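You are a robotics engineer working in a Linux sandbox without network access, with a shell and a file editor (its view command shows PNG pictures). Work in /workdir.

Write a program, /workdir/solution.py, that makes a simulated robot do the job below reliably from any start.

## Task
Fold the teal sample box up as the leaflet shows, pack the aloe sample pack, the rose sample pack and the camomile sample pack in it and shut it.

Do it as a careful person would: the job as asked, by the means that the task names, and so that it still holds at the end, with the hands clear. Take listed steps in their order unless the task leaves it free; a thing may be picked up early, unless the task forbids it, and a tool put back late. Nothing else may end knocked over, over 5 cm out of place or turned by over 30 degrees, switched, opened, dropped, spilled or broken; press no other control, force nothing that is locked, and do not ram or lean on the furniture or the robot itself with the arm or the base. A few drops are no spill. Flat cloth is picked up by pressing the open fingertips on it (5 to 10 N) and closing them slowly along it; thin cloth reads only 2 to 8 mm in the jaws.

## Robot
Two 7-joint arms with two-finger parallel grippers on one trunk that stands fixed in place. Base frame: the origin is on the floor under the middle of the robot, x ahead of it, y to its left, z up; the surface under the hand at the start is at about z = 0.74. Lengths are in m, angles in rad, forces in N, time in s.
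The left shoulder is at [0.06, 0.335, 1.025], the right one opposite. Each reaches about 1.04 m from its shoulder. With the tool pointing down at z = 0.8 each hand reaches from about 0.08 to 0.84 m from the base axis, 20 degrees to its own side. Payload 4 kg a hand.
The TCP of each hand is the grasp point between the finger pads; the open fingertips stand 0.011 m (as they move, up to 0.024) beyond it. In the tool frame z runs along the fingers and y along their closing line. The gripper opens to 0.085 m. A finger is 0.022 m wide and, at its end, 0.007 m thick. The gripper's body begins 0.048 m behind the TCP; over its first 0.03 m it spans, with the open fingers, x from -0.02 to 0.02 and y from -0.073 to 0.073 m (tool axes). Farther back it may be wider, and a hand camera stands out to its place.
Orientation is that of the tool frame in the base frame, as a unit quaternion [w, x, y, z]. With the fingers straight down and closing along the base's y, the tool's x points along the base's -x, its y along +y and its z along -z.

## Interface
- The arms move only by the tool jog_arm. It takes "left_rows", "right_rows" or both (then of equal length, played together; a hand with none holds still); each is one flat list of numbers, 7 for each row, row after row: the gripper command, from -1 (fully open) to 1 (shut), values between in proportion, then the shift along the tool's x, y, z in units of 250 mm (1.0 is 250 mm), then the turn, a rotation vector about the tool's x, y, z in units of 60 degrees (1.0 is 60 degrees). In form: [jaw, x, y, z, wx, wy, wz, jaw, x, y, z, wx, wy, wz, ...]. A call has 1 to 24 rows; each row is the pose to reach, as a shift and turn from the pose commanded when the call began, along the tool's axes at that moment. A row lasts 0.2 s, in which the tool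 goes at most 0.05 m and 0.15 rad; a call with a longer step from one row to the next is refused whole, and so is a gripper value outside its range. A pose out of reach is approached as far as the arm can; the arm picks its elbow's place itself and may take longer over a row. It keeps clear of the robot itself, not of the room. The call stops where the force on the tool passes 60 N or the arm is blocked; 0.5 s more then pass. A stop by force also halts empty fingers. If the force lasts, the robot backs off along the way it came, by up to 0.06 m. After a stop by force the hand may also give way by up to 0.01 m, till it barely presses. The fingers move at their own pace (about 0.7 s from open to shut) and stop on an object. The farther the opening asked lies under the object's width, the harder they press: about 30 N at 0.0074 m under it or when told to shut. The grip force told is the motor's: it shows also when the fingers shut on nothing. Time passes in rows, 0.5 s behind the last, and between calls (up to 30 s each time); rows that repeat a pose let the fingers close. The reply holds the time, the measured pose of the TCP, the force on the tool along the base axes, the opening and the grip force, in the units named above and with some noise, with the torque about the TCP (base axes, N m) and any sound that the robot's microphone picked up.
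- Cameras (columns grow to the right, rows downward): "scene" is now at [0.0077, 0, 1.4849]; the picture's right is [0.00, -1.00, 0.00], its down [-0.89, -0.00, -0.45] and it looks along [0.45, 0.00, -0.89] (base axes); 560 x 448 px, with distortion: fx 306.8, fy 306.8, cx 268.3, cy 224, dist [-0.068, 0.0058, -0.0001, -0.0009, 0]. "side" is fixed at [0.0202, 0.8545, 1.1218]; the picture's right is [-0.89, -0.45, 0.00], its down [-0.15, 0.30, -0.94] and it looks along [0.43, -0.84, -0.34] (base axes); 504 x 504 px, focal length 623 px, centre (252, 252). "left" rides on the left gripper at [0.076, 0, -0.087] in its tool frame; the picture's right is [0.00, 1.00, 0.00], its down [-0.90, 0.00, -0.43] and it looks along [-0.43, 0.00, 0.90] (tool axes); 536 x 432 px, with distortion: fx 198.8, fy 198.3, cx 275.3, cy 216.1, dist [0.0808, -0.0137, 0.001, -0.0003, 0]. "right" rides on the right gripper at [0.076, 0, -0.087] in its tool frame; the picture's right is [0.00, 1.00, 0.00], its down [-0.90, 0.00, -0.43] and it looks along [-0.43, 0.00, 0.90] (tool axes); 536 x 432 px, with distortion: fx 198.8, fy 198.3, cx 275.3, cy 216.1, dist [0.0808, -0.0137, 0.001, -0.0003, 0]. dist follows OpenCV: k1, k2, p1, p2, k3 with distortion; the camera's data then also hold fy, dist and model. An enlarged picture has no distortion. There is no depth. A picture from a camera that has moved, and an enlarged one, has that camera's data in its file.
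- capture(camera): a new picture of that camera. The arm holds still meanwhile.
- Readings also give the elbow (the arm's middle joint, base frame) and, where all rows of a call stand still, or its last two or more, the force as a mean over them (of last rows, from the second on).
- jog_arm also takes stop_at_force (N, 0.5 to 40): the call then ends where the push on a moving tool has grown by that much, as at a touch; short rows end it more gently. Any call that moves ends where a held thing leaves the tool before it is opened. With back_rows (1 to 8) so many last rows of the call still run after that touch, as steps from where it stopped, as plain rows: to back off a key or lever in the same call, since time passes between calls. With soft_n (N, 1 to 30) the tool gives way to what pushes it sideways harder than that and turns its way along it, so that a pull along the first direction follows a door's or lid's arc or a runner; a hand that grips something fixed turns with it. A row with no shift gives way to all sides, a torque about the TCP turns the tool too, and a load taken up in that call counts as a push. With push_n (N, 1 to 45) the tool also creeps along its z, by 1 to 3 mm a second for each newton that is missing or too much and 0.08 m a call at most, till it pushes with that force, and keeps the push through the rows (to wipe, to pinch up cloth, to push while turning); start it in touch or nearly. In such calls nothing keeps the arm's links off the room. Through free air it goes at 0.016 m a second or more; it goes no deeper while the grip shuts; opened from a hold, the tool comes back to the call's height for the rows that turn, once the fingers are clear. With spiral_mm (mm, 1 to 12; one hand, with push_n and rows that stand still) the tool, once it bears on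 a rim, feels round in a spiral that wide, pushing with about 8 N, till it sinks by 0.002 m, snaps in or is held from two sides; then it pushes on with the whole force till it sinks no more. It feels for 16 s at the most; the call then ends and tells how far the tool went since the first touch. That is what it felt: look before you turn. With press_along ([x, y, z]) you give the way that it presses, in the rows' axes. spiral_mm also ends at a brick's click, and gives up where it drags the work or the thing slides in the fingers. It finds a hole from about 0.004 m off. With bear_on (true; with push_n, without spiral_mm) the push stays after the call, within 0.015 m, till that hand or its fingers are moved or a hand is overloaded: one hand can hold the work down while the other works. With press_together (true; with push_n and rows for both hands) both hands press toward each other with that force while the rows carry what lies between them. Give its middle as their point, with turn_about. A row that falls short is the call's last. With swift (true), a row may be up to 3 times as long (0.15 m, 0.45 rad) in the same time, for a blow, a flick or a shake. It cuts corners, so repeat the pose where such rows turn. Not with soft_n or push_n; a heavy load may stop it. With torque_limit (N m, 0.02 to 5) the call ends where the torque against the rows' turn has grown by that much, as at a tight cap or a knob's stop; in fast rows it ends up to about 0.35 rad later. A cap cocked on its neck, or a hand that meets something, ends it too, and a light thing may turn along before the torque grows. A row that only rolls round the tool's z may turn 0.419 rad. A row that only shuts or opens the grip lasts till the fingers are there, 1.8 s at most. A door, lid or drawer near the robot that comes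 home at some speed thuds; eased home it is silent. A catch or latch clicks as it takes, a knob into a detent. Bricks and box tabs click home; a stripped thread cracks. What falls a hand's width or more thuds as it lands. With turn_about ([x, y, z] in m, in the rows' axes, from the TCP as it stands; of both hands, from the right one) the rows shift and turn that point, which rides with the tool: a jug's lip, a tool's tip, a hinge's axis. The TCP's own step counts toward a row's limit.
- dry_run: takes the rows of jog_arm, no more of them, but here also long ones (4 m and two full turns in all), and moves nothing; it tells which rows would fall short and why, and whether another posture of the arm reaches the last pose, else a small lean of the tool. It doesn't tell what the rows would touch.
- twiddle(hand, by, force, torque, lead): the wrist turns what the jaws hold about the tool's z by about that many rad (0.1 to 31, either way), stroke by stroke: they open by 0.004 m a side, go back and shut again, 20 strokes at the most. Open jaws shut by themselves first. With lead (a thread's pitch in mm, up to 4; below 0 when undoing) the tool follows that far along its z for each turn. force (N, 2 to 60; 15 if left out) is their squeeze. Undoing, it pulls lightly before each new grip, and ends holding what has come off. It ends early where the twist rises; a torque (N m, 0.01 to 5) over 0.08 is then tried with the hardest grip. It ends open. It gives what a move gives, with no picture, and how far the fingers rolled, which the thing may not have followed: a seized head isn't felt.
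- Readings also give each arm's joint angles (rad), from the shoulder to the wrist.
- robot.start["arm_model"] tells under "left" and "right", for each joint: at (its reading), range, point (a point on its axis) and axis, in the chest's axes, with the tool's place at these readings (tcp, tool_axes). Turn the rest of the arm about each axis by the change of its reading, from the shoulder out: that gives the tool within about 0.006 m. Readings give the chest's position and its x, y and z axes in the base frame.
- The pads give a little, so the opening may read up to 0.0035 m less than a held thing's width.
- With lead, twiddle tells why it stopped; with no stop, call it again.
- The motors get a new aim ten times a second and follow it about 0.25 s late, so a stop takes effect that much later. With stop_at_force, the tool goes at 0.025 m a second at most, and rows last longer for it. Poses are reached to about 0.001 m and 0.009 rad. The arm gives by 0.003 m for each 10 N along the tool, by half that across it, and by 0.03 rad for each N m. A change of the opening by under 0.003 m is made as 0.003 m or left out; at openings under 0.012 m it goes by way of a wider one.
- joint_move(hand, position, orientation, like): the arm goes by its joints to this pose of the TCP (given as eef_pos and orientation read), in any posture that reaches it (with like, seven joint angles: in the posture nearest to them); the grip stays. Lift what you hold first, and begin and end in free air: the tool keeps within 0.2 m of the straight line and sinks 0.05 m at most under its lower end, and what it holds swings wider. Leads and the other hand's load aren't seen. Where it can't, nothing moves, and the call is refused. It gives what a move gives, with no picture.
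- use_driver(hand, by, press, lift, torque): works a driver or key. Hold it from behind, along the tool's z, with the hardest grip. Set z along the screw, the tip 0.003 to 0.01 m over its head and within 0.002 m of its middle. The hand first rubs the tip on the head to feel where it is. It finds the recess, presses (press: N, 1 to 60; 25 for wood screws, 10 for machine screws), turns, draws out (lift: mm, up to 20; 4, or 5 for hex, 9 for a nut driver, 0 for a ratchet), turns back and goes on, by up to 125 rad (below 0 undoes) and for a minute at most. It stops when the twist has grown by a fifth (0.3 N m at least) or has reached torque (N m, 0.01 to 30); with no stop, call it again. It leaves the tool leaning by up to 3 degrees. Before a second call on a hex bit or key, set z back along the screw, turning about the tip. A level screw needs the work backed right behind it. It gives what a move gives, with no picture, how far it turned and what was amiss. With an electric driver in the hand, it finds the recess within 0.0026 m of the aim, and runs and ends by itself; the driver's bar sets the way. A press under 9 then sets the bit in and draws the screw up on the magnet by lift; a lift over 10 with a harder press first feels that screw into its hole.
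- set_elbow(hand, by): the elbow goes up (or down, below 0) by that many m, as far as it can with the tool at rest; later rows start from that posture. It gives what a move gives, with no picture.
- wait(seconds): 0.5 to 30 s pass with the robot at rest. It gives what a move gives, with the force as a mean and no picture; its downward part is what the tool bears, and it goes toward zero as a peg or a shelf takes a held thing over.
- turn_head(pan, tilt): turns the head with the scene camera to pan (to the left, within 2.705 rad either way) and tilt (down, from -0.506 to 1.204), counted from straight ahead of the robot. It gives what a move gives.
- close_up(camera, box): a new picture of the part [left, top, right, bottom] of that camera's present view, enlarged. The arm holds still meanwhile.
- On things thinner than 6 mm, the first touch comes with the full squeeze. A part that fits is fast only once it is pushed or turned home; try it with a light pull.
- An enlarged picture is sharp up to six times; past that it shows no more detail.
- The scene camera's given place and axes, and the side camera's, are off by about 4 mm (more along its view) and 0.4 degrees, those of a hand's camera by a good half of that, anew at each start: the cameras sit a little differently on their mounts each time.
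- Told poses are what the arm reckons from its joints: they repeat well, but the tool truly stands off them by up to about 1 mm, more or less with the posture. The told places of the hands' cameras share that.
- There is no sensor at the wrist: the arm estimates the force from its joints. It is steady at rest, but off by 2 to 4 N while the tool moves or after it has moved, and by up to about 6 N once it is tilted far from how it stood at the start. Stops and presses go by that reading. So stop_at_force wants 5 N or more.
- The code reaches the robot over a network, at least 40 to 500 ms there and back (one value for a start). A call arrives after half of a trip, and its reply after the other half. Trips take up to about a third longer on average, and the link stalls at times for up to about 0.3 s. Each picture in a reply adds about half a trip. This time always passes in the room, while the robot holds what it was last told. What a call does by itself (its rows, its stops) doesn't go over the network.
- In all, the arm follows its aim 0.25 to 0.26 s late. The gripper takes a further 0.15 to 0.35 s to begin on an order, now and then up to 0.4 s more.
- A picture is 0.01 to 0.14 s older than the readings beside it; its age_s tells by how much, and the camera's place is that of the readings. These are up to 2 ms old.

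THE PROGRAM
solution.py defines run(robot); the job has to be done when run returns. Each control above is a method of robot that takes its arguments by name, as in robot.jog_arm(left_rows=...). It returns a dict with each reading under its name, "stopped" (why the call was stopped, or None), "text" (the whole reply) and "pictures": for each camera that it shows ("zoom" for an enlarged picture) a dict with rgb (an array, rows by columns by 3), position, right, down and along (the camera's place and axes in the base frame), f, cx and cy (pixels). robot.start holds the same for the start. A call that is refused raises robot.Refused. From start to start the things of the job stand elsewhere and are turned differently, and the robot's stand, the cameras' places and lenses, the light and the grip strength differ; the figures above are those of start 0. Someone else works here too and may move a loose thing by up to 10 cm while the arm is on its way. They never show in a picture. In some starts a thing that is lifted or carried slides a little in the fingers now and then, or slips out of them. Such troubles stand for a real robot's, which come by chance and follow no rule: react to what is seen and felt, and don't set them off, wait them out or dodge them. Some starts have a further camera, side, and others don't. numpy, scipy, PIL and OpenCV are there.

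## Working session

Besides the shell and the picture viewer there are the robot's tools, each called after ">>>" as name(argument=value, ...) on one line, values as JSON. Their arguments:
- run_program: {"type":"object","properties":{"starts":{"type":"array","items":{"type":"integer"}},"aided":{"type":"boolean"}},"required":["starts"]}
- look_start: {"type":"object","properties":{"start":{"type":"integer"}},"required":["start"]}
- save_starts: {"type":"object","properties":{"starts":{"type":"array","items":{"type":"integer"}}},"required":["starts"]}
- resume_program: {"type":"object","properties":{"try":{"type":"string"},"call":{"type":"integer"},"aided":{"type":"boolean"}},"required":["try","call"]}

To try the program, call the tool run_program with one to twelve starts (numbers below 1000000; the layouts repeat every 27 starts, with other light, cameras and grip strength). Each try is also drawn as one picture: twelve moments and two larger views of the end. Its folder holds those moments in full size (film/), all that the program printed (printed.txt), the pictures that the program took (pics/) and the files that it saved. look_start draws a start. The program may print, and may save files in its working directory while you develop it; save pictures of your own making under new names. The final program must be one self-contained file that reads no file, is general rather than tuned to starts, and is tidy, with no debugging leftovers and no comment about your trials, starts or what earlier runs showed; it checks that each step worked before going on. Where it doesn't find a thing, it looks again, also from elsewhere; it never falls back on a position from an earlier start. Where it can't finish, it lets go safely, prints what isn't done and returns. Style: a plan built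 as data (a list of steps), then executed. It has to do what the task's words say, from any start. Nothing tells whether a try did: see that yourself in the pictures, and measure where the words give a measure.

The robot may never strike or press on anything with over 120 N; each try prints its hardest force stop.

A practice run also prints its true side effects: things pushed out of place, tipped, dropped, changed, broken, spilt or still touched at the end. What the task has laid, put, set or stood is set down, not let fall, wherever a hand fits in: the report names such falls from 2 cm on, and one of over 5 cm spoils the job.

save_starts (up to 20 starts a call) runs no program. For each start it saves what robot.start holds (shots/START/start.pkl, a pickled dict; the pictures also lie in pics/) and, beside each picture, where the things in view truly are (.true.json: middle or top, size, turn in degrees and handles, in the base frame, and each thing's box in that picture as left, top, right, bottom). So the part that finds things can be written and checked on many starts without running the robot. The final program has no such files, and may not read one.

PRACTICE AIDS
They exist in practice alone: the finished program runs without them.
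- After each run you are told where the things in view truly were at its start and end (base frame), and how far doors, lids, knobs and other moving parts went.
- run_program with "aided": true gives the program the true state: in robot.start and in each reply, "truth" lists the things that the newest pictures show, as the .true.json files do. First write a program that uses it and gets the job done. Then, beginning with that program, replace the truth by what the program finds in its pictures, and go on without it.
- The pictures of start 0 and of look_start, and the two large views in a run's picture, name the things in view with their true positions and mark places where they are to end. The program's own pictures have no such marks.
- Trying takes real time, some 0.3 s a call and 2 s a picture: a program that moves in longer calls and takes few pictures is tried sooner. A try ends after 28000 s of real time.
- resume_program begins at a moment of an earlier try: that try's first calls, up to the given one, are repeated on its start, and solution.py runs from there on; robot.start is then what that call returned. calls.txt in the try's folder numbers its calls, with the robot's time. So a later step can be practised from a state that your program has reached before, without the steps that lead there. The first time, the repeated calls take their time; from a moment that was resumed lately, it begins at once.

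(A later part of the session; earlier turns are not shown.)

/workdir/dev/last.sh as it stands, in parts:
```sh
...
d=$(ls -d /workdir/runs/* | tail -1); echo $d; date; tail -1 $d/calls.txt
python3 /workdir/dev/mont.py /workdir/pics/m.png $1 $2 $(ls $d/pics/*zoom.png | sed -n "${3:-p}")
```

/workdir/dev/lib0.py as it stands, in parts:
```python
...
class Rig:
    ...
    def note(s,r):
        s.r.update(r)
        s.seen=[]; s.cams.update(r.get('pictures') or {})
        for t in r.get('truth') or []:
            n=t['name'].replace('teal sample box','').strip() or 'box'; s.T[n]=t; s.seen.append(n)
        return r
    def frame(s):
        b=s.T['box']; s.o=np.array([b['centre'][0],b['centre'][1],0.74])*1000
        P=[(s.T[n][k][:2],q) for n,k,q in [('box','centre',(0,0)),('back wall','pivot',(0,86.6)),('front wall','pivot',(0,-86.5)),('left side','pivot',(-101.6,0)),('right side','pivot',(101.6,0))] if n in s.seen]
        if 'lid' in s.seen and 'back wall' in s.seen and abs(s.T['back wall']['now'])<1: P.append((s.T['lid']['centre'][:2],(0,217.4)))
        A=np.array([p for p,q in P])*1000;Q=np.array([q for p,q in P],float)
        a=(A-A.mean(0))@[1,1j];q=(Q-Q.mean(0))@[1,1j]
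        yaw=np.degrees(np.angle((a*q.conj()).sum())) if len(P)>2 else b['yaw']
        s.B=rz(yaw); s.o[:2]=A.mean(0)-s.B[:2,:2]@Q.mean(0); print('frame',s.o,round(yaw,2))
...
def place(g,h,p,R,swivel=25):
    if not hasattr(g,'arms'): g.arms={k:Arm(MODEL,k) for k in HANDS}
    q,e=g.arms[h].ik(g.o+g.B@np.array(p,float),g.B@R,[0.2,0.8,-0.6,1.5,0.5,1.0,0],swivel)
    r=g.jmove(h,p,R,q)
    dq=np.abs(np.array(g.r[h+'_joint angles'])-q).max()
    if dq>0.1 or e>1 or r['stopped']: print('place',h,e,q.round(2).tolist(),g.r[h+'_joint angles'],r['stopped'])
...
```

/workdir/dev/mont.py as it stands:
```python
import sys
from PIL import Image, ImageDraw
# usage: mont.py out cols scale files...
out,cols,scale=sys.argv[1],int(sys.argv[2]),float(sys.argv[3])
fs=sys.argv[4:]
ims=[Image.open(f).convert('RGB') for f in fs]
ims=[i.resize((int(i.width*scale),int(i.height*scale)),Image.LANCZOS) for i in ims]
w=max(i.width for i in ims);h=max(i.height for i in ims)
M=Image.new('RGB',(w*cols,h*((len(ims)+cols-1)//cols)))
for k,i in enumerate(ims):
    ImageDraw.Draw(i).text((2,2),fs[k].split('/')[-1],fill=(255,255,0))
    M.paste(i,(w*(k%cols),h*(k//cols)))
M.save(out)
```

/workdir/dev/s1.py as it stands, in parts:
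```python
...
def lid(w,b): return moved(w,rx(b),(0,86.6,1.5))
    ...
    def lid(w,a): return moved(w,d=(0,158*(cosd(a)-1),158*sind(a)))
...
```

```bash
mkdir -p /workdir/src && cd /workdir && ls runs/029_start26 runs/029_start26/pics | head -30; cat runs/029_start26/pics/322_zoom.json; cat > src/a_head.py <<'E'
"""Folds the teal sample box as the leaflet shows, packs the three sample packs and shuts it.

Lengths are in mm and angles in degrees. The room frame is the robot's base frame with z = 0 on the bench.
The box frame has its origin under the middle of the box's floor, X towards the far side wall, Y towards the lid.
"""
import re
from collections import namedtuple

import cv2
import numpy as np
from scipy.optimize import least_squares
from scipy.spatial.transform import Rotation

BENCH = np.array([0.0, 0.0, 740.0])
HANDS = ("left", "right")
SIDES = {"near": -1, "far": 1}


class Failed(Exception):
    """A step did not do what it should."""


def sin(a):
    return np.sin(np.radians(a))


def cos(a):
    return np.cos(np.radians(a))


def heading(x, y):
    return float(np.degrees(np.arctan2(y, x)))


def spin(axis, a):
    return cv2.Rodrigues(np.radians(a) * np.array(axis, float))[0]


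def rx(a):
    return spin((1, 0, 0), a)


def ry(a):
    return spin((0, 1, 0), a)


def rz(a):
    return spin((0, 0, 1), a)


def unit(v):
    return v / np.maximum(np.linalg.norm(v, axis=-1, keepdims=True), 1e-9)


def in_room(position):
    return np.array(position, float) * 1000 - BENCH

E
cat > src/b_card.py <<'E'

# ---------------------------------------------------------------- the card

HALF = 1.5
SIDE_X, EAR_Y, WING_X = 101.6, 83.2, 97.0
FRONT_Y, BACK_Y, LID_Y, FLAP_Y = -86.4, 86.6, 135.8, 298.8
WALL, LID = LID_Y - BACK_Y, FLAP_Y - LID_Y

Panel = namedtuple("Panel", "parent outline normals cuts")


def panel(parent, outline, cuts):
    """A convex panel of the flat blank. Its last edge is its hinge; cuts lists the edges that are cut."""
    outline = np.array([(x, y, HALF) for x, y in outline])
    normals = unit(np.cross(np.roll(outline, -1, 0) - outline, (0, 0, 1)))
    return Panel(parent, outline, normals * np.sign((outline[0] - outline.mean(0)) @ normals[0]), cuts)


def strip(parent, y0, y1, x0, x1, cuts=(0, 2)):
    return panel(parent, [(x0, y0), (x1, y1), (-x1, y1), (-x0, y0)], cuts)


def blank():
    panels = {
        "floor": strip(None, FRONT_Y, BACK_Y, SIDE_X, SIDE_X, ()),
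        "front wall": strip("floor", FRONT_Y, -135.3, 102, 102),
        "wall top": strip("front wall", -135.3, -142.1, 99, 99),
        "inner wall": strip("wall top", -142.1, -189, 99, 96, (0, 1, 2)),
        "back wall": strip("floor", BACK_Y, LID_Y, 102, 102),
        "lid": strip("back wall", LID_Y, FLAP_Y, WING_X, WING_X, ()),
        "flap": strip("lid", FLAP_Y, 339, 92, 80.5, (0, 1, 2)),
    }
    for side, s in SIDES.items():
        for name, parent, outline, cuts in (
                ("side", "floor", [(SIDE_X, -EAR_Y), (150.5, -EAR_Y), (150.5, EAR_Y), (SIDE_X, EAR_Y)], (1,)),
                ("front ear", side + " side",
                 [(148.5, -EAR_Y), (148.5, -123), (138.5, -143), (104.5, -143), (104.5, -EAR_Y)], range(4)),
                ("back ear", side + " side",
                 [(148.5, EAR_Y), (148.5, 120), (138.5, 140), (104.5, 140), (104.5, EAR_Y)], range(4)),
                ("wing", "lid", [(WING_X, 291), (137.5, 276), (137.5, 186), (129, 168), (117, 153), (107, 145),
                                 (WING_X, 141.5)], range(6))):
            panels[f"{side} {name}"] = panel(parent, [(s * x, y) for x, y in outline], cuts)
    return panels


PANELS = blank()
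PLACE = ("x", "y", "yaw")


def panel_poses(card):
    """Turn and shift of each panel. card holds the box's place (PLACE) and each panel's fold angle."""
    poses = {"floor": (rz(card["yaw"]), np.array([card["x"], card["y"], 0.0]))}
    for name, p in PANELS.items():
        if p.parent:
            turn, shift = poses[p.parent]
            dx, dy, _ = p.normals[-1]
            fold = spin((-dy, dx, 0), card[name])
            poses[name] = (turn @ fold, turn @ (p.outline[0] - fold @ p.outline[0]) + shift)
    return poses


def first_hit(poses, eye, points):
    """How far behind each point the ray from the eye first meets the card (inf where it doesn't)."""
    rays, nearest = unit(points - eye), np.full(len(points), np.inf)
    for name, (turn, shift) in poses.items():
        p, origin, along = PANELS[name], (eye - shift) @ turn, rays @ turn
        for face in (0, 2 * HALF):
            reach = (face - origin[2]) / np.where(abs(along[:, 2]) < 1e-9, 1e-9, along[:, 2])
            inside = ((origin + along * reach[:, None]) @ p.normals.T < (p.outline * p.normals).sum(1)).all(1)
            nearest = np.where(inside, np.minimum(nearest, reach), nearest)
    return nearest - np.linalg.norm(points - eye, axis=1)


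Marks = namedtuple("Marks", "panel point along outward")


def select(marks, keep):
    return Marks(*(column[keep] for column in marks))


def placed(poses, panels, points):
    turns, shifts = (np.array(column)[panels] for column in zip(*poses.values()))
    return np.einsum("nij,nj->ni", turns, points) + shifts


def borders(card, view, spacing=5):
    """Points on the panels' edges at which this view should show the teal ending."""
    poses, eye, rows = panel_poses(card), view.eye(), []
    for index, (name, (turn, shift)) in enumerate(poses.items()):
        p, local_eye = PANELS[name], (eye - shift) @ turn
        face = np.array([0, 0, HALF * np.sign(local_eye[2] - HALF)])
        for k, (a, b) in enumerate(zip(p.outline, np.roll(p.outline, -1, 0))):
            sight, count = unit(local_eye - (a + b) / 2), int(np.linalg.norm(b - a) / spacing)
            bare = k in p.cuts and sight @ p.normals[k] > 0.5
            if abs(sight[2]) > 0.08:
                rows += [(index, a + (b - a) * (i + 0.5) / count + face, unit(b - a), p.normals[k], bare)
                         for i in range(count)]
    *marks, bare = (np.array(column) for column in zip(*rows))
    marks = Marks(*marks)
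    points = placed(poses, marks.panel, marks.point)
    along, outward = (placed(poses, marks.panel, marks.point + v) - points for v in (marks.along, marks.outward))
    across = unit(np.cross(along, points - eye))
    across *= np.sign((across * outward).sum(1))[:, None]
    shown = (first_hit(poses, eye, points - outward) > -1) & (first_hit(poses, eye, points + 2 * across) > -1)
    alone = np.isinf(first_hit(poses, eye, points + 2 * across)) & np.isinf(first_hit(poses, eye, points + 5 * across))
    return select(marks, shown & (alone | bare & (view.grain(points) < 1.3)) & view.shows(points))

E
cat > src/c_see.py <<'E'

# ---------------------------------------------------------------- seeing

MOUNT_DOUBT = {"scene": np.array([4, 4, 7, 0.4, 0.4, 0.4]), "left": np.array([2.5, 2.5, 4, 0.25, 0.25, 0.25])}
MOUNT_DOUBT["right"] = MOUNT_DOUBT["left"]


class View:
    """A picture and its camera. mounts holds each camera's error of place and turn, body the robot as balls."""

    def __init__(self, camera, picture, mounts, body):
        self.camera, self.mounts, self.body = camera, mounts, body
        self.rgb = np.asarray(picture["rgb"], np.float32)
        self.size = np.array(self.rgb.shape[1::-1])
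        self.position = in_room(picture["position"])
        self.axes = np.array([picture[k] for k in ("right", "down", "along")], float)
        self.focal = np.array([picture["f"], picture.get("fy", picture["f"])])
        self.centre = np.array([picture["cx"], picture["cy"]]) - 0.5
        self.dist = np.array(picture.get("dist", np.zeros(5)), float)
        r, g, b = cv2.split(cv2.GaussianBlur(self.rgb, (0, 0), 0.6))
        self.teal = np.clip(((np.minimum(g, b) - r) / (g + 25) - 0.08) / 0.25, 0, 1)
        self.wood = ((r - b > 0.2 * r) & (r > g) & (r > 60)).astype(np.float32)

    def eye(self):
        return self.position + self.mounts[self.camera][:3] @ self.axes

    def grain(self, points):
        """The size of a pixel at these points."""
        return (points - self.position) @ self.axes[2] / self.focal[0]

    def project(self, points):
        local = (points - self.eye()) @ (spin(self.mounts[self.camera][3:], 1) @ self.axes).T
        x, y = (np.clip(local[..., k] / np.maximum(local[..., 2], 1), -2, 2) for k in (0, 1))
        k1, k2, p1, p2, k3 = self.dist
        rr = np.minimum(x * x + y * y, 3.5)
        bulge = 1 + rr * (k1 + rr * (k2 + rr * k3))
        return np.stack([x * bulge + 2 * p1 * x * y + p2 * (rr + 2 * x * x),
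                         y * bulge + p1 * (rr + 2 * y * y) + 2 * p2 * x * y], -1) * self.focal + self.centre

    def shows(self, points):
        """Which points lie in the picture and are not hidden by the robot."""
        pixels, rays = self.project(points), unit(points - self.eye())
        clear = ((pixels > 4) & (pixels < self.size - 5)).all(-1)
        for centre, radius in self.body:
            offset = centre - self.eye()
            depth = rays @ offset
            clear &= (offset @ offset - depth ** 2 > radius ** 2) | (depth < 0)
        return clear

    @staticmethod
    def sample(image, pixels):
        return cv2.remap(image, pixels.astype(np.float32), None, cv2.INTER_LINEAR)

    def from_above(self, image, centre, reach, cell, height=0.0):
        """The image laid on a level plane; rows run along y, columns along x. Also gives each cell's place."""
        steps = np.arange(-reach, reach + cell / 2, cell)
        grid = np.dstack([*np.meshgrid(centre[0] + steps, centre[1] + steps), np.full((len(steps),) * 2, height)])
        return self.sample(image, self.project(grid)), grid


def search_card(view, card, reach, turns):
    """The place, within reach and these turns of the expected one, at which the card's shape fits best."""
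    cell, span, eye, best = 4, 480, view.eye(), (-np.inf, card)
    teal, _ = view.from_above(view.teal - view.wood, (card["x"], card["y"]), reach + span, cell)
    for turn in turns:
        trial, shape = dict(card, yaw=card["yaw"] + turn), np.zeros((2 * span // cell + 1,) * 2, np.float32)
        for name, (matrix, shift) in panel_poses(trial).items():
            rays = PANELS[name].outline @ matrix.T + shift - eye
            shadow = (eye - rays * eye[2] / rays[:, 2:])[:, :2] - (card["x"], card["y"])
            cv2.fillConvexPoly(shape, np.round((shadow + span) / cell).astype(np.int32), 1)
        _, score, _, (column, row) = cv2.minMaxLoc(cv2.matchTemplate(teal, shape, cv2.TM_CCORR))
        if score > best[0]:
            best = (score, dict(trial, x=card["x"] - reach + column * cell, y=card["y"] - reach + row * cell))
    return best[1]


def find_borders(view, card, reach):
    """Looks within reach of each expected border for the true one: marks, pixels, normals, share found."""
    marks, poses = borders(card, view), panel_poses(card)
    if not len(marks.panel):
        return marks, np.zeros((0, 2)), np.zeros((0, 2)), 0.0
    points = placed(poses, marks.panel, marks.point)
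    pixels = view.project(points)
    along, outward = (view.project(placed(poses, marks.panel, marks.point + v)) - pixels
                      for v in (marks.along, marks.outward))
    normals = unit(along[:, ::-1] * (1, -1))
    normals *= np.sign((normals * outward).sum(1))[:, None]
    width = np.ceil(max(reach / np.median(view.grain(points)), 1.5))
    steps = np.arange(-width - 2, width + 2.1, 0.25)
    profile = view.sample(view.teal, pixels[:, None] + steps[:, None] * normals[:, None])
    inner, outer, steps = profile[:, 2:-14], profile[:, 14:-2], steps[8:-8]
    level = (inner + outer) / 2
    drops = (inner - outer > 0.5) & (profile[:, 8:-8] >= level) & (profile[:, 9:-7] < level + 0.05)
    nearest = np.where(drops, abs(steps), np.inf).argmin(1)
    found = drops.any(1)
    pixels = pixels + (steps[nearest, None] + 0.125) * normals
    return select(marks, found), pixels[found], normals[found], found.mean()


def fit_card(views, card, doubts, reaches=(8, 5, 3, 1.5), calibrate=False):
    """Fits the values named in doubts, and with calibrate the cameras' mounts, to the borders in the views.

    Gives the card and the share of the expected borders that the worst view shows where the fit puts them.
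    """
    names, mounts = list(doubts), views[0].mounts
    cameras = sorted({view.camera for view in views}) if calibrate else []
    prior = np.r_[[card[name] for name in names], np.zeros(6 * len(cameras))]
    doubt = np.concatenate([list(doubts.values())] + [MOUNT_DOUBT[camera] for camera in cameras])

    def adopt(values):
        mounts.update(zip(cameras, values[len(names):].reshape(-1, 6).copy()))
        return {**card, **dict(zip(names, values))}

    def errors(values, matches):
        poses = panel_poses(adopt(values))
        misses = np.concatenate([((view.project(placed(poses, marks.panel, marks.point)) - pixels) * normals).sum(1)
                                 for view, (marks, pixels, normals, _) in zip(views, matches)])
        return np.r_[np.sign(misses) * np.sqrt(np.log1p(misses ** 2)), (values - prior) / doubt]

    values = np.concatenate([prior[:len(names)]] + [mounts[camera] for camera in cameras])
    for reach in reaches:
        matches = [find_borders(view, adopt(values), reach) for view in views]
        values = least_squares(errors, values, args=(matches,), x_scale="jac", max_nfev=12, xtol=1e-4, ftol=1e-4).x
    return adopt(values), min(find_borders(view, adopt(values), 1.5)[3] for view in views)

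E
cat > src/d_body.py <<'E'

def tool_pose(readings, hand):
    w, x, y, z = readings[hand + "_orientation"]
    return in_room(readings[hand + "_eef_pos"]), Rotation.from_quat([x, y, z, w]).as_matrix()


def robot_body(readings, camera):
    """Balls (centre, radius) that cover the arms, as far as they can get in this camera's way."""
    balls = []
    for hand in HANDS:
        tcp, turn = tool_pose(readings, hand)
        half = readings[hand + "_finger_gap"] * 500
        parts = [((0, s * y, z), r) for s in (-1, 1)
                 for y, z, r in ((half + 5, 8, 18), (half + 12, -18, 22), (half / 2 + 30, -42, 26), (42, -70, 32))]
        parts.append(((0, 0, -70), 38))
        if camera != hand:
            parts += [((80, y, -100), 30) for y in (-35, 0, 35)] + [((0, 0, z), 48) for z in range(-310, -100, 40)]
            elbow, wrist = in_room(readings[hand + "_elbow"]), tcp - 310 * turn[:, 2]
            shoulder = in_room((0.06, 0.335 if hand == "left" else -0.335, 1.025))
            balls += [(elbow + (end - elbow) * k / 10, 48) for end in (wrist, shoulder) for k in range(10)]
        balls += [(tcp + turn @ centre, radius) for centre, radius in parts]
    return balls

E
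cat > dev/t_see.py <<'E'
import pickle,json,glob,time,sys
exec(''.join(open(f).read() for f in sorted(glob.glob('/workdir/src/[a-d]_*.py'))))
np.set_printoptions(precision=2,suppress=True,linewidth=200)
def truth(s):
    T={}
    for f in glob.glob(f'/workdir/shots/{s}/pics/*.true.json'):
        for t in json.load(open(f))['things']: T[t['name'].replace('teal sample box','').strip() or 'box']=t
    return T
def tframe(T):
    P=[(T[n][k][:2],q) for n,k,q in [('box','centre',(0,0)),('back wall','pivot',(0,86.6)),('front wall','pivot',(0,-86.5)),('left side','pivot',(-101.6,0)),('right side','pivot',(101.6,0)),('lid','centre',(0,217.4)),('lid','pivot',(0,135.8))] if n in T]
    A=np.array([p for p,q in P])*1000;Q=np.array([q for p,q in P],float)
    a=(A-A.mean(0))@[1,1j];q=(Q-Q.mean(0))@[1,1j]; yaw=np.degrees(np.angle((a*q.conj()).sum()))
    return np.r_[A.mean(0)-rz(yaw)[:2,:2]@Q.mean(0),yaw]
def draw(view,card,k=2):
    im=cv2.resize(view.rgb[...,::-1].astype(np.uint8),None,fx=k,fy=k,interpolation=cv2.INTER_CUBIC)
    m=borders(card,view)
    for p in view.project(placed(panel_poses(card),m.panel,m.point)): cv2.circle(im,tuple(np.round((p+.5)*k-.5).astype(int)),1,(0,0,255),-1)
    for p in find_borders(view,card,1.5)[1]: cv2.circle(im,tuple(np.round((p+.5)*k-.5).astype(int)),1,(0,255,255),-1)
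    return im
if __name__=='__main__':
  for s in range(27):
    st=pickle.load(open(f'/workdir/shots/{s}/start.pkl','rb')); t0=time.time(); tf=tframe(truth(s))
    mounts={c:np.zeros(6) for c in MOUNT_DOUBT}; V=[View(c,st['pictures'][c],mounts,robot_body(st,c)) for c in mounts]
    card=search_card(V[0],dict.fromkeys(PANELS,0.)|dict(x=480,y=100,yaw=0),300,range(-60,61,2))
    c1,q1=fit_card(V[:1],card,dict.fromkeys(PLACE,50))
    c2,q2=fit_card(V,c1,dict.fromkeys(PLACE,50),(14,8,4,2),True)
    print(s,np.array([c1[k] for k in PLACE])-tf,round(q1,2),np.array([c2[k] for k in PLACE])-tf,round(q2,2),[len(find_borders(v,c2,2)[1]) for v in V],round(time.time()-t0,1))
    if s==3: cv2.imwrite('/workdir/pics/m.png',np.hstack([draw(v,c2,1.5)[:640] for v in V[:2]]))
E
python3 dev/t_see.py
```

```text
runs/029_start26:
calls.txt
film
film.png
pics
printed.txt
solution.py

runs/029_start26/pics:
289_scene.json
289_scene.png
291_side.json
291_side.png
292_scene.json
292_scene.png
300_zoom.json
300_zoom.png
308_scene.json
308_scene.png
316_zoom.json
316_zoom.png
320_scene.json
320_scene.png
322_zoom.json
322_zoom.png
{"position": [0.0147, 0.0012, 1.4919], "right": [0.018, -0.9998, 0.0], "down": [-0.8382, -0.0151, -0.5451], "along": [0.5451, 0.0098, -0.8383], "f": 1158.4, "cx": 546.3, "cy": 190.0, "age_s": 0.032}0 [ 1.33 -1.52 -0.06] 0.99 [ 6.72 -0.65  0.14] 0.97 [318, 319, 113] 0.9
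1 [1.29 9.61 0.44] 0.57 [0.81 0.71 0.04] 0.91 [314, 316, 94] 0.9
2 [ 7.81 -4.79 -0.14] 0.96 [6.37 3.06 0.02] 0.99 [317, 294, 149] 0.9
3 [-0.22  8.21  0.6 ] 0.61 [6.32 6.16 0.24] 0.98 [274, 288, 122] 0.8
4 [-5.54  0.97  0.31] 0.74 [ 1.93 -0.02  0.25] 0.97 [316, 216, 103] 0.9
5 [ 5.16  0.7  -0.01] 0.97 [-0.17  2.21 -0.03] 0.96 [316, 142, 111] 0.9
6 [ 0.45 -0.22 -0.07] 0.88 [ 4.34 -0.49  0.22] 0.98 [282, 252, 110] 0.8
7 [-2.13  3.65  0.22] 0.52 [5.04 0.47 0.22] 0.96 [276, 257, 131] 0.9
8 [ 2.48 -7.51  0.29] 0.87 [4.1  0.47 0.03] 0.98 [319, 222, 121] 0.9
9 [ 4.88 -0.37 -0.07] 0.98 [ 1.36 -1.64  0.07] 0.97 [317, 280, 192] 0.9
10 [ 9.15  2.37 -0.37] 0.99 [ 4.61  1.22 -0.07] 0.98 [317, 320, 176] 0.9
11 [ 1.23 -6.38  0.52] 0.58 [4.83 1.29 0.31] 0.99 [318, 321, 155] 0.9
12 [ 4.3  -7.72  0.07] 0.99 [1.38 1.2  0.11] 0.94 [319, 301, 169] 0.9
13 [ 6.06  1.8  -0.16] 0.99 [ 0.63  0.73 -0.03] 0.96 [317, 250, 155] 0.9
14 [-3.34 -0.16 -0.01] 0.96 [ 2.32 -0.89  0.07] 0.97 [269, 259, 157] 0.8
15 [4.45 0.18 0.4 ] 0.99 [ 3.37  0.99 -0.08] 0.96 [318, 294, 112] 0.8
16 [  0.92 -13.03  -0.16] 0.99 [ 2.23 -1.79  0.08] 0.96 [317, 313, 121] 0.9
17 [ 7.31 -5.75  0.46] 0.81 [ 1.15 -0.06 -0.11] 0.98 [318, 163, 57] 0.9
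18 [-6.03  0.42  0.14] 0.97 [ 2.69 -0.93  0.02] 0.98 [317, 296, 190] 0.8
19 [ 5.86  3.73 -0.28] 0.99 [ 1.54  0.51 -0.03] 0.95 [316, 249, 125] 0.8
20 [-5.1   1.27 -0.13] 0.98 [ 3.41 -1.56  0.04] 0.97 [250, 251, 145] 0.8
21 [3.84 5.06 0.31] 0.99 [ 5.99 -0.08  0.11] 0.98 [273, 234, 109] 0.8
22 [ 1.48 -4.94 -0.24] 0.49 [1.67 0.8  0.16] 0.95 [318, 271, 222] 0.9
23 [ -0.85 -11.44  -0.13] 0.98 [ 1.94 -1.89  0.04] 0.95 [315, 283, 164] 0.8
24 [ 2.32 -5.14 -0.49] 0.55 [0.47 1.16 0.11] 0.98 [316, 181, 71] 0.8
25 [0.57 1.83 0.46] 0.57 [ 2.78  1.14 -0.01] 0.98 [314, 193, 145] 0.8
26 [10.23 -4.42 -0.23] 0.97 [3.69 0.04 0.18] 0.98 [316, 318, 141] 0.8
```

View /workdir/pics/m.png

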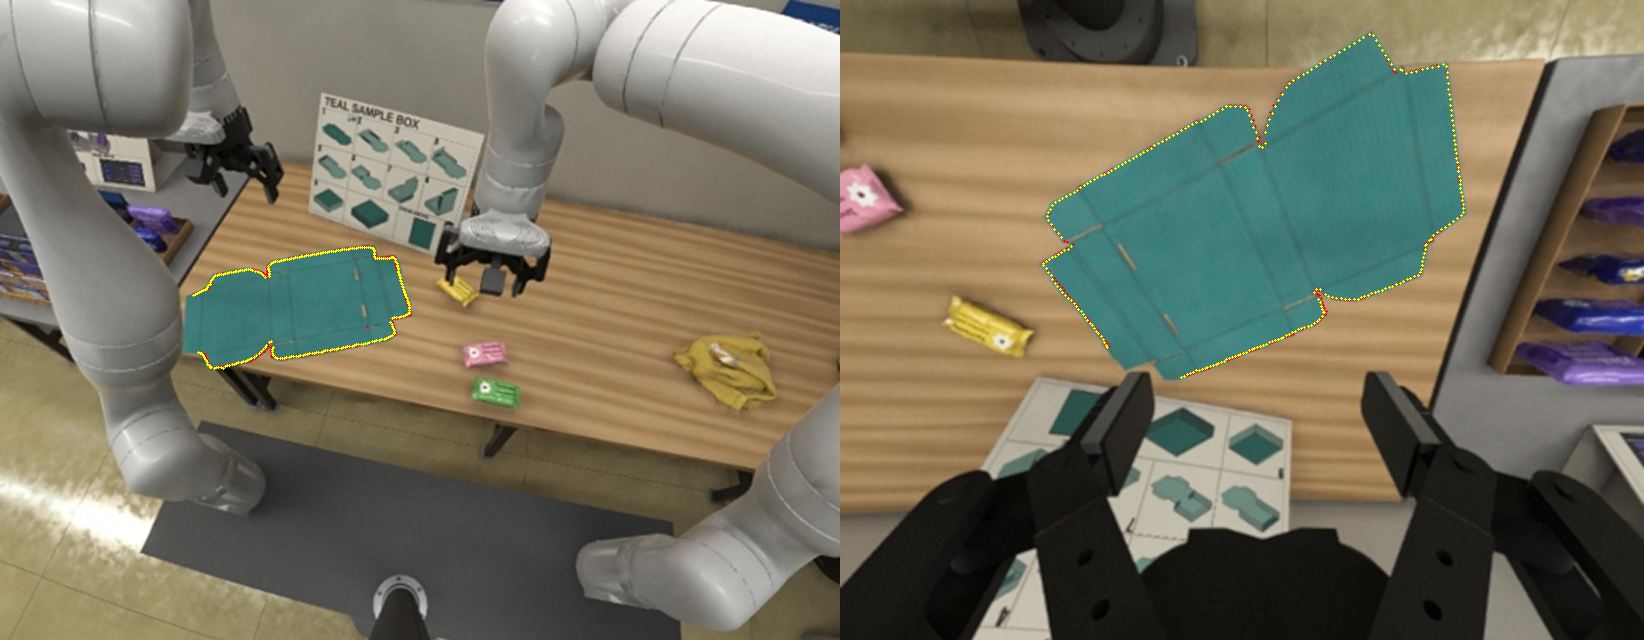

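```bash
cd /workdir && cat > dev/t_bench.py <<'E'
exec(open('/workdir/dev/t_see.py').read().split("if __name__")[0])
L={}
for s in range(27):
    st=pickle.load(open(f'/workdir/shots/{s}/start.pkl','rb')); T=truth(s); tf=tframe(T)
    mounts={c:np.zeros(6) for c in MOUNT_DOUBT}; V=[View(c,st['pictures'][c],mounts,robot_body(st,c)) for c in mounts]
    card=dict.fromkeys(PANELS,0.)|dict(zip(PLACE,tf)); fit_card(V[:1],card,dict.fromkeys(PLACE,.01),(18,10,4,2),True)
    v=V[0]; hsv=cv2.cvtColor(cv2.GaussianBlur(v.rgb,(0,0),0.8)/255,cv2.COLOR_RGB2HSV)
    a,_=v.from_above(hsv,(tf[0]+50,tf[1]-200),150,3); w,_=v.from_above(v.wood,(tf[0]+50,tf[1]-200),150,3); h,sat,val=np.median(a[w>.9],0)
    wood=((abs(hsv[...,0]-h)<7)&(hsv[...,1]>0.65*sat)&(hsv[...,2]>0.45*val)).astype('f')
    best=(-1,)
    us=np.arange(-330,-60,2.);vs=np.arange(-700,500,6.)
    for ang in np.arange(-35,35,.5):
        G=np.dstack([*np.meshgrid(us,vs),np.zeros((len(vs),len(us)))])@rz(ang).T+[*tf[:2],0]
        p=v.sample(wood,v.project(G)).mean(0); d=np.convolve(p,[1]*4+[-1]*4,'valid')/4
        if d.max()>best[0]: best=(d.max(),ang,us[d.argmax()+3]+1)
    _,ang,e=best
    us=np.arange(e+20,e+500,5.);vs=np.arange(250,750,2.)
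    G=np.dstack([*np.meshgrid(us,vs),np.zeros((len(vs),len(us)))])@rz(ang).T+[*tf[:2],0]
    d=np.convolve(v.sample(wood,v.project(G)).mean(1),[-1]*4+[1]*4,'valid')/4; le=vs[d.argmax()+3]+1
    o=np.array([*tf[:2],0])+rz(ang)@[e,le,0]; f=lambda n:(rz(-ang)@(in_room(T[n]['centre'])-o))[:2].round().astype(int).tolist()+[round(T[n]['yaw']-ang)]
    print(s,'base',tf.round().astype(int).tolist(),'bench',round(best[0],2),ang,'robot',(rz(-ang)@-o)[:2].round(),'box',f('box'),[f(n+' sample pack') for n in ('aloe','rose','camomile')],f('sample box leaflet') if 'sample box leaflet' in T else '')
    L[s]=dict(o=o,ang=ang,box=tf,packs=[(*in_room(T[n+' sample pack']['centre'])[:2],T[n+' sample pack']['yaw']) for n in ('aloe','rose','camomile')])
pickle.dump(L,open('/workdir/dev/layouts.pkl','wb'))
E
python3 dev/t_bench.py
```

```text
0 base [426, 95, 8] bench 0.69 0.0 robot [-187. -586.] box [239, -491, 8] [[108, -749, -79], [216, -829, -70], [323, -810, -65]] [523, -572, -99]
1 base [421, 144, -1] bench 0.34 0.0 robot [-278. -693.] box [143, -549, -1] [[127, -856, -99], [230, -831, -96], [353, -696, -102]] 
2 base [500, 101, 12] bench 0.72 0.0 robot [-281. -586.] box [219, -485, 12] [[129, -779, -70], [234, -773, -98], [371, -725, -62]] 
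3 base [511, 306, 25] bench 0.45 -0.5 robot [-277. -697.] box [231, -387, 26] [[72, -808, -90], [156, -774, -70], [320, -688, -124]] 
4 base [403, 235, -26] bench 0.66 0.0 robot [-234. -634.] box [169, -399, -26] [[108, -753, -98], [226, -752, -102], [353, -730, -119]] [559, -516, -93]
5 base [346, 220, 3] bench 0.47 0.0 robot [-187. -687.] box [159, -467, 3] [[78, -764, -112], [193, -745, -74], [323, -839, -67]] [528, -519, -74]
6 base [590, 86, -5] bench 0.81 0.0 robot [-333. -637.] box [257, -551, -5] [[114, -839, -97], [203, -808, -98], [326, -840, -113]] 
7 base [548, 175, -19] bench 0.77 0.5 robot [-331. -632.] box [219, -461, -20] [[100, -755, -70], [214, -752, -96], [318, -814, -108]] 
8 base [421, 189, 24] bench 0.63 0.0 robot [-188. -586.] box [233, -397, 23] [[68, -767, -98], [231, -684, -91], [329, -724, -127]] [552, -428, -102]
9 base [415, 180, -8] bench 0.67 0.0 robot [-186. -633.] box [229, -453, -8] [[85, -820, -78], [202, -748, -112], [402, -688, -121]] [568, -475, -89]
10 base [459, 157, 8] bench 0.79 0.0 robot [-234. -688.] box [225, -531, 8] [[105, -764, -74], [226, -811, -87], [316, -798, -88]] [514, -555, -104]
11 base [485, 107, -5] bench 0.71 0.0 robot [-282. -584.] box [203, -477, -5] [[117, -820, -69], [219, -766, -99], [303, -831, -84]] [531, -420, -92]
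12 base [451, 33, -2] bench 0.83 0.0 robot [-238. -580.] box [213, -547, -2] [[130, -810, -96], [212, -785, -95], [310, -839, -119]] 
13 base [396, 202, -13] bench 0.72 0.0 robot [-235. -685.] box [161, -483, -13] [[114, -798, -123], [219, -786, -98], [297, -846, -90]] [531, -468, -90]
14 base [540, 194, -27] bench 0.77 0.0 robot [-283. -635.] box [257, -441, -27] [[85, -688, -93], [193, -742, -107], [310, -765, -102]] 
15 base [495, 142, 18] bench 0.69 -0.5 robot [-284. -693.] box [209, -547, 18] [[133, -858, -90], [217, -794, -94], [309, -832, -102]] 
16 base [408, 81, 2] bench 0.8 0.0 robot [-235. -586.] box [173, -505, 2] [[98, -830, -91], [203, -776, -68], [348, -746, -90]] 
17 base [357, 67, -1] bench 0.7 0.0 robot [-188. -588.] box [169, -521, -1] [[84, -810, -78], [195, -807, -62], [337, -814, -106]] [535, -497, -91]
18 base [467, 195, -10] bench 0.8 0.0 robot [-234. -636.] box [233, -441, -10] [[125, -804, -86], [210, -755, -108], [327, -795, -81]] 
19 base [468, 191, -15] bench 0.67 0.0 robot [-281. -688.] box [187, -497, -15] [[98, -761, -84], [205, -841, -91], [359, -720, -78]] [513, -354, -76]
20 base [571, 116, -23] bench 0.8 0.0 robot [-332. -585.] box [239, -469, -23] [[144, -826, -92], [229, -769, -96], [394, -717, -76]] 
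21 base [565, 119, -8] bench 0.66 0.0 robot [-280. -584.] box [285, -465, -8] [[93, -787, -77], [180, -760, -86], [350, -762, -81]] 
22 base [450, 156, -21] bench 0.76 -0.5 robot [-232. -637.] box [217, -477, -20] [[84, -712, -100], [206, -797, -118], [395, -691, -82]] 
23 base [462, 136, -26] bench 0.63 0.0 robot [-281. -587.] box [181, -451, -26] [[107, -800, -68], [217, -757, -68], [396, -693, -74]] 
24 base [353, 48, -26] bench 0.49 0.0 robot [-186. -587.] box [167, -539, -26] [[78, -820, -111], [219, -812, -88], [348, -802, -108]] [532, -460, -100]
25 base [425, 104, 27] bench 0.6 -0.5 robot [-185. -641.] box [239, -533, 28] [[91, -828, -68], [221, -817, -104], [317, -832, -94]] [548, -516, -92]
26 base [484, 105, 2] bench 0.39 -0.5 robot [-278. -644.] box [205, -535, 2] [[133, -802, -88], [216, -804, -82], [355, -775, -94]] 
```

```bash
cd /workdir
python3 dev/mont.py pics/m.png 3 1 shots/0/pics/000_{side,left,right}.png shots/24/pics/000_{side,left,right}.png
```

```text
(no output)
```

View /workdir/pics/m.png

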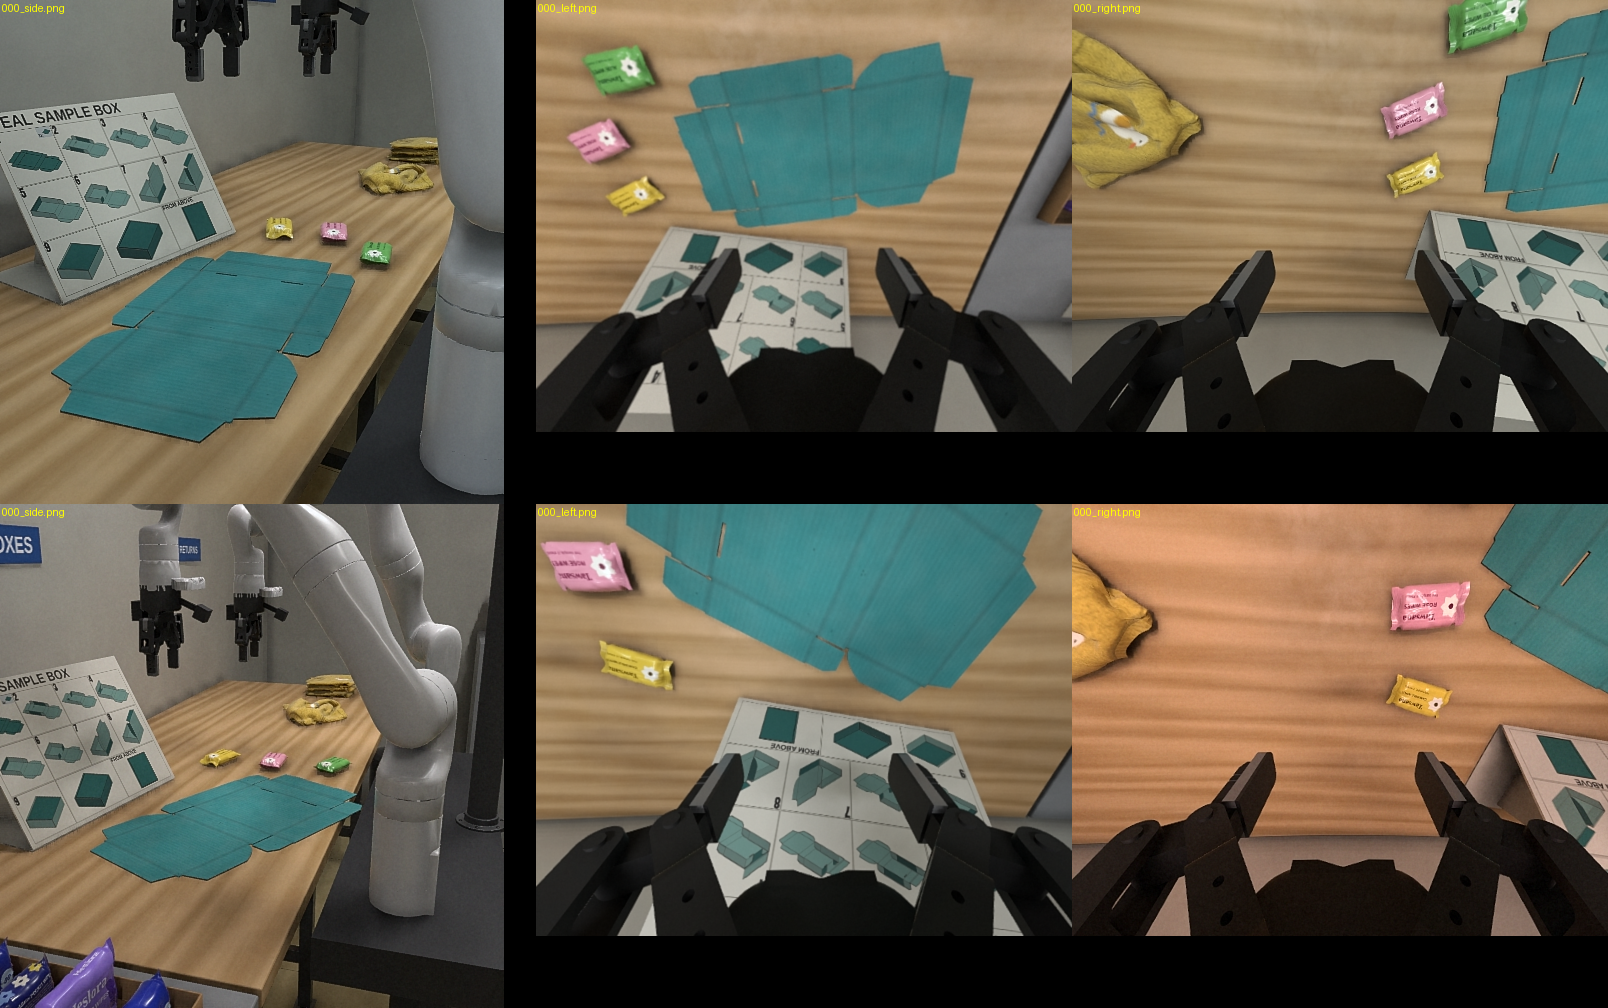

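```bash
cd /workdir && cat > src/e_pose.py <<'E'

# ---------------------------------------------------------------- hand poses

class Pose(namedtuple("Pose", "tcp turn jaw")):
    """A hand's grasp point, its orientation and the opening asked of it."""

    def shifted(self, x=0.0, y=0.0, z=0.0):
        return Pose(self.tcp + (x, y, z), self.turn, self.jaw)

    def turned(self, turn, pivot=(0, 0, 0)):
        return Pose(turn @ (self.tcp - pivot) + pivot, turn @ self.turn, self.jaw)

    def backed(self, distance):
        return self.shifted(*(-distance * self.turn[:, 2]))

    def opened(self, jaw):
        return Pose(self.tcp, self.turn, jaw)


def facing(azimuth, lean_x=0.0, lean_y=0.0):
    """Fingers down with the camera towards azimuth, then the wrist leant towards X and towards Y."""
    return rx(-lean_y) @ ry(lean_x) @ rz(azimuth) @ np.diag([1.0, -1.0, -1.0])


def tips(turn, point, gap=0.0, spot=(0, 0, 0)):
    """The pose that puts a spot, given from midway between the fingertips in tool axes, on the point."""
    length = 23.8 + np.sqrt(57.5 ** 2 - (gap / 2 - 5.7) ** 2) - np.sqrt(57.5 ** 2 - 5.7 ** 2)
    return Pose(np.array(point, float) - turn @ (np.array(spot, float) + (0, 0, length)), turn, gap)


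def finger(turn, point, gap, which):
    """The pose that puts the inner edge of one fingertip (which: its side along the tool's y) on the point."""
    return tips(turn, point, gap, (0, which * gap / 2, 0))


def pinch(turn, point, thickness=3.0):
    return tips(turn, point, thickness).opened(0)


def poke(turn, point, push):
    """The pose in which the shut fingers just touch a face at the point, pushing along its normal."""
    corners = np.array([(x, s * y, z) for x in (-11, 11) for s in (-1, 1) for y, z in ((7, 0), (13.5, -6))])
    push = np.array(push, float)
    return tips(turn, np.array(point, float) - push * (corners @ turn.T @ push).max())


def ramp(count, *spans):
    """count even steps through each of the spans together."""
    columns = [np.linspace(a, b, count) for a, b in spans]
    return list(zip(*columns)) if len(spans) > 1 else list(columns[0])


class ArmModel:
    """An arm's kinematics, to ask for postures with the elbow up and a little outward."""

    def __init__(self, start, hand):
        model = start["arm_model"][hand]
        self.zero, self.axes = np.array(model["at"]), unit(np.array(model["axis"]))
        self.points, self.tcp = np.array(model["point"]) * 1000, np.array(model["tcp"]) * 1000
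        self.tool = np.array(model["tool_axes"]).T
        self.chest = in_room(start["chest position"])
        self.outward = 1 if hand == "left" else -1

    def forward(self, joints):
        turn, shift, points, axes = np.eye(3), self.chest, [], []
        for point, axis, angle in zip(self.points, self.axes, np.degrees(joints - self.zero)):
            points.append(turn @ point + shift)
            axes.append(turn @ axis)
            turn = turn @ spin(axis, angle)
            shift = points[-1] - turn @ point
        return turn @ self.tcp + shift, turn @ self.tool, np.array(points), np.array(axes)

    def posture(self, pose, swivel=25):
        joints = np.array([0.2, 0.8, -0.6, 1.5, 0.5, 1.0, 0.0])
        for _ in range(80):
            tcp, turn, points, axes = self.forward(joints)
            reach = unit(pose.tcp - pose.turn[:, 2] * np.linalg.norm(tcp - points[5]) - points[1])
            level = unit(np.cross((0, 0, 1), reach))
            normal = level * self.outward * cos(swivel) - np.cross(reach, level) * sin(swivel)
            error = np.r_[pose.tcp - tcp, 300 * Rotation.from_matrix(pose.turn @ turn.T).as_rotvec(),
                          (points[1] - points[3]) @ normal]
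            if abs(error).max() < 0.3:
                break
            slopes = np.vstack([np.cross(axes, tcp - points).T, 300 * axes.T,
                                np.r_[np.cross(axes[:3], points[3] - points[:3]) @ normal, np.zeros(4)]])
            change = np.linalg.solve(slopes.T @ slopes + 200 * np.eye(7), slopes.T @ error)
            joints += change / max(1, abs(change).max() / 0.3)
        return (joints + np.pi) % (2 * np.pi) - np.pi

E
cat > src/f_cell.py <<'E'

# ---------------------------------------------------------------- the robot and what it knows

class Cell:
    """The robot, the poses last asked of its hands, and the state of the card as last seen."""

    def __init__(self, robot):
        self.robot, self.readings = robot, dict(robot.start)
        self.models = {hand: ArmModel(robot.start, hand) for hand in HANDS}
        self.aims = {hand: Pose(*tool_pose(self.readings, hand), 85) for hand in HANDS}
        self.mounts = {camera: np.zeros(6) for camera in MOUNT_DOUBT}
        self.overview = self.view("scene", robot.start["pictures"]["scene"])
        self.card = dict.fromkeys([*PANELS, *PLACE], 0.0)
        self.bench_edge = None
        self.clicks = 0

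    def to_room(self, pose):
        return pose.turned(rz(self.card["yaw"])).shifted(self.card["x"], self.card["y"])

    def to_box(self, pose):
        return pose.shifted(-self.card["x"], -self.card["y"]).turned(rz(-self.card["yaw"]))

    def room_point(self, point):
        return rz(self.card["yaw"]) @ np.array(point, float) + (self.card["x"], self.card["y"], 0)

    def aim(self, hand):
        return self.to_box(self.aims[hand])

    def gap(self, hand):
        return self.readings[hand + "_finger_gap"] * 1000

    def force(self, hand):
        return rz(-self.card["yaw"]) @ np.array(self.readings[hand + "_ft_force"])

    def note(self, reply, hands):
        """Takes in a move's reply; gives why the move ended early, or None."""
        self.readings.update(reply)
        self.clicks += sum(line.count("click") for line in reply["text"].splitlines() if line.startswith("heard"))
        reason = reply["stopped"] or next((line for line in reply["text"].splitlines() if "out of reach" in line), None)
        if reason:
            for hand in hands:
                self.aims[hand] = Pose(*tool_pose(reply, hand), self.aims[hand].jaw)
        return reason

    def rows(self, ways, step):
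        """Cuts the hands' ways (poses in the box frame, played together) into rows that the arms can follow."""
        rows, here = [], {hand: self.aims[hand] for hand in ways}
        for index in range(max(map(len, ways.values()))):
            there = {hand: self.to_room(way[min(index, len(way) - 1)]) for hand, way in ways.items()}
            legs = {hand: (there[hand].tcp - here[hand].tcp,
                           Rotation.from_matrix(here[hand].turn.T @ there[hand].turn).as_rotvec(degrees=True))
                    for hand in ways}
            count = 1 + int(max(max(np.linalg.norm(d) / step, np.linalg.norm(w) / 8) for d, w in legs.values()))
            rows += [{hand: Pose(here[hand].tcp + d * k / count, here[hand].turn @ spin(w, k / count), there[hand].jaw)
                      for hand, (d, w) in legs.items()} for k in range(1, count + 1)]
            here = there
        return rows

    def row_numbers(self, hand, pose):
        start = self.aims[hand]
        turn = Rotation.from_matrix(start.turn.T @ pose.turn).as_rotvec(degrees=True)
        return np.r_[np.clip(1 - pose.jaw / 42.5, -1, 1), (pose.tcp - start.tcp) @ start.turn / 250, turn / 60]

    def go(self, step=45, **ways):
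        """Moves one hand or both through poses in the box frame, by at most step in each row."""
        rows, resumed = self.rows(ways, step), 0
        while rows:
            batch = rows[:24]
            reply = self.robot.jog_arm(**{hand + "_rows": np.concatenate(
                [self.row_numbers(hand, row[hand]) for row in batch]).tolist() for hand in ways})
            self.aims.update(batch[-1])
            reason = self.note(reply, ways)
            if not reason:
                rows = rows[24:]
            elif "left the tool" in reason and resumed < 6:
                rest = rows[int((re.findall(r"row (\d+)", reason) or [1])[0]) - 1:]
                rows = self.rows({hand: [self.to_box(row[hand]) for row in rest] for hand in ways}, step)
                resumed += 1
            else:
                raise Failed(reason)

    def travel(self, hand, pose):
        """Goes through free air to a pose in the box frame, into a good posture."""
        pose = self.to_room(pose)
        x, y, z, w = Rotation.from_matrix(pose.turn).as_quat().tolist()
        reply = self.robot.joint_move(hand=hand, position=((pose.tcp + BENCH) / 1000).tolist(),
                                      orientation=[w, x, y, z], like=self.models[hand].posture(pose).tolist())
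        self.aims[hand] = pose.opened(self.aims[hand].jaw)
        reason = self.note(reply, [hand])
        if reason:
            raise Failed(reason)

    def view(self, camera, picture):
        return View(camera, picture, self.mounts, robot_body(self.readings, camera))

    def capture(self, camera):
        view = self.view(camera, self.robot.capture(camera=camera)["pictures"][camera])
        if camera == "scene":
            self.overview = view
        return view

    def close_up(self, points, margin):
        """An enlarged picture from the head of these points in the room, with a margin round them."""
        pixels, size = self.overview.project(points), self.overview.size
        extent = np.ptp(pixels, axis=0) + 2 * margin / self.overview.grain(points).mean()
        extent = size * np.clip((extent / size).max(), 1 / 6, 1)
        corner = np.clip((pixels.min(0) + pixels.max(0) - extent) / 2, 0, size - extent)
        reply = self.robot.close_up(camera="scene", box=np.r_[corner, corner + extent].astype(int).tolist())
        return self.view("scene", reply["pictures"]["zoom"])

    def corners(self, card=None):
        poses = panel_poses(card or self.card)
        return np.vstack([PANELS[name].outline @ turn.T + shift for name, (turn, shift) in poses.items()])

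E
cat > dev/x_cal.py <<'E'
import pickle
def run(robot):
    c=Cell(robot); V=[]
    def keep(v): V.append({k:(x.astype(np.uint8) if k=='rgb' else x) for k,x in v.__dict__.items() if k not in('teal','wood')}); return v
    c.note(robot.turn_head(pan=0.15,tilt=1.05),[])
    keep(c.capture('scene'))
    c.card=search_card(c.overview,dict(c.card,x=480,y=100),300,range(-60,61,2))
    def R(x,y,z,az): return c.to_box(Pose(np.array([x,y,z],float),facing(az),85))
    x,y=c.card['x'],c.card['y']
    def tr(h,p):
        c.travel(h,p); m=tool_pose(c.readings,h); print(h,(m[0]-c.aims[h].tcp).round(2),Rotation.from_matrix(m[1]@c.aims[h].turn.T).as_rotvec(degrees=True).round(2),c.readings[h+'_joint angles'],c.readings['clock'])
    tr('right',R(x,y-300,260,45))
    tr('left',R(x+30,y+210,190,-105)); keep(c.capture('left'))
    c.go(left=[R(x-30,y+100,190,-15),R(x-30,y-30,190,75)]); keep(c.capture('left'))
    c.go(left=[R(x,y+380,190,0)],right=[R(x-60,y+80,190,-45)]); keep(c.capture('right'))
    c.go(right=[R(x,y,190,45),R(x+30,y-60,190,135)]); keep(c.capture('right'))
    c.go(right=[R(x,y-260,190,90)]); keep(c.close_up(c.corners(),30)); keep(c.capture('scene'))
    c.go(right=[R(x-170 if x>440 else 190,y-150,120,90)]); keep(c.capture('right')); keep(c.view('right',robot.close_up(camera='right',box=[200,0,350,120])['pictures']['zoom']))
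    pickle.dump(V,open('views.pkl','wb'))
E
cat src/[a-f]_*.py dev/x_cal.py > solution.py
```

```text
(no output)
```

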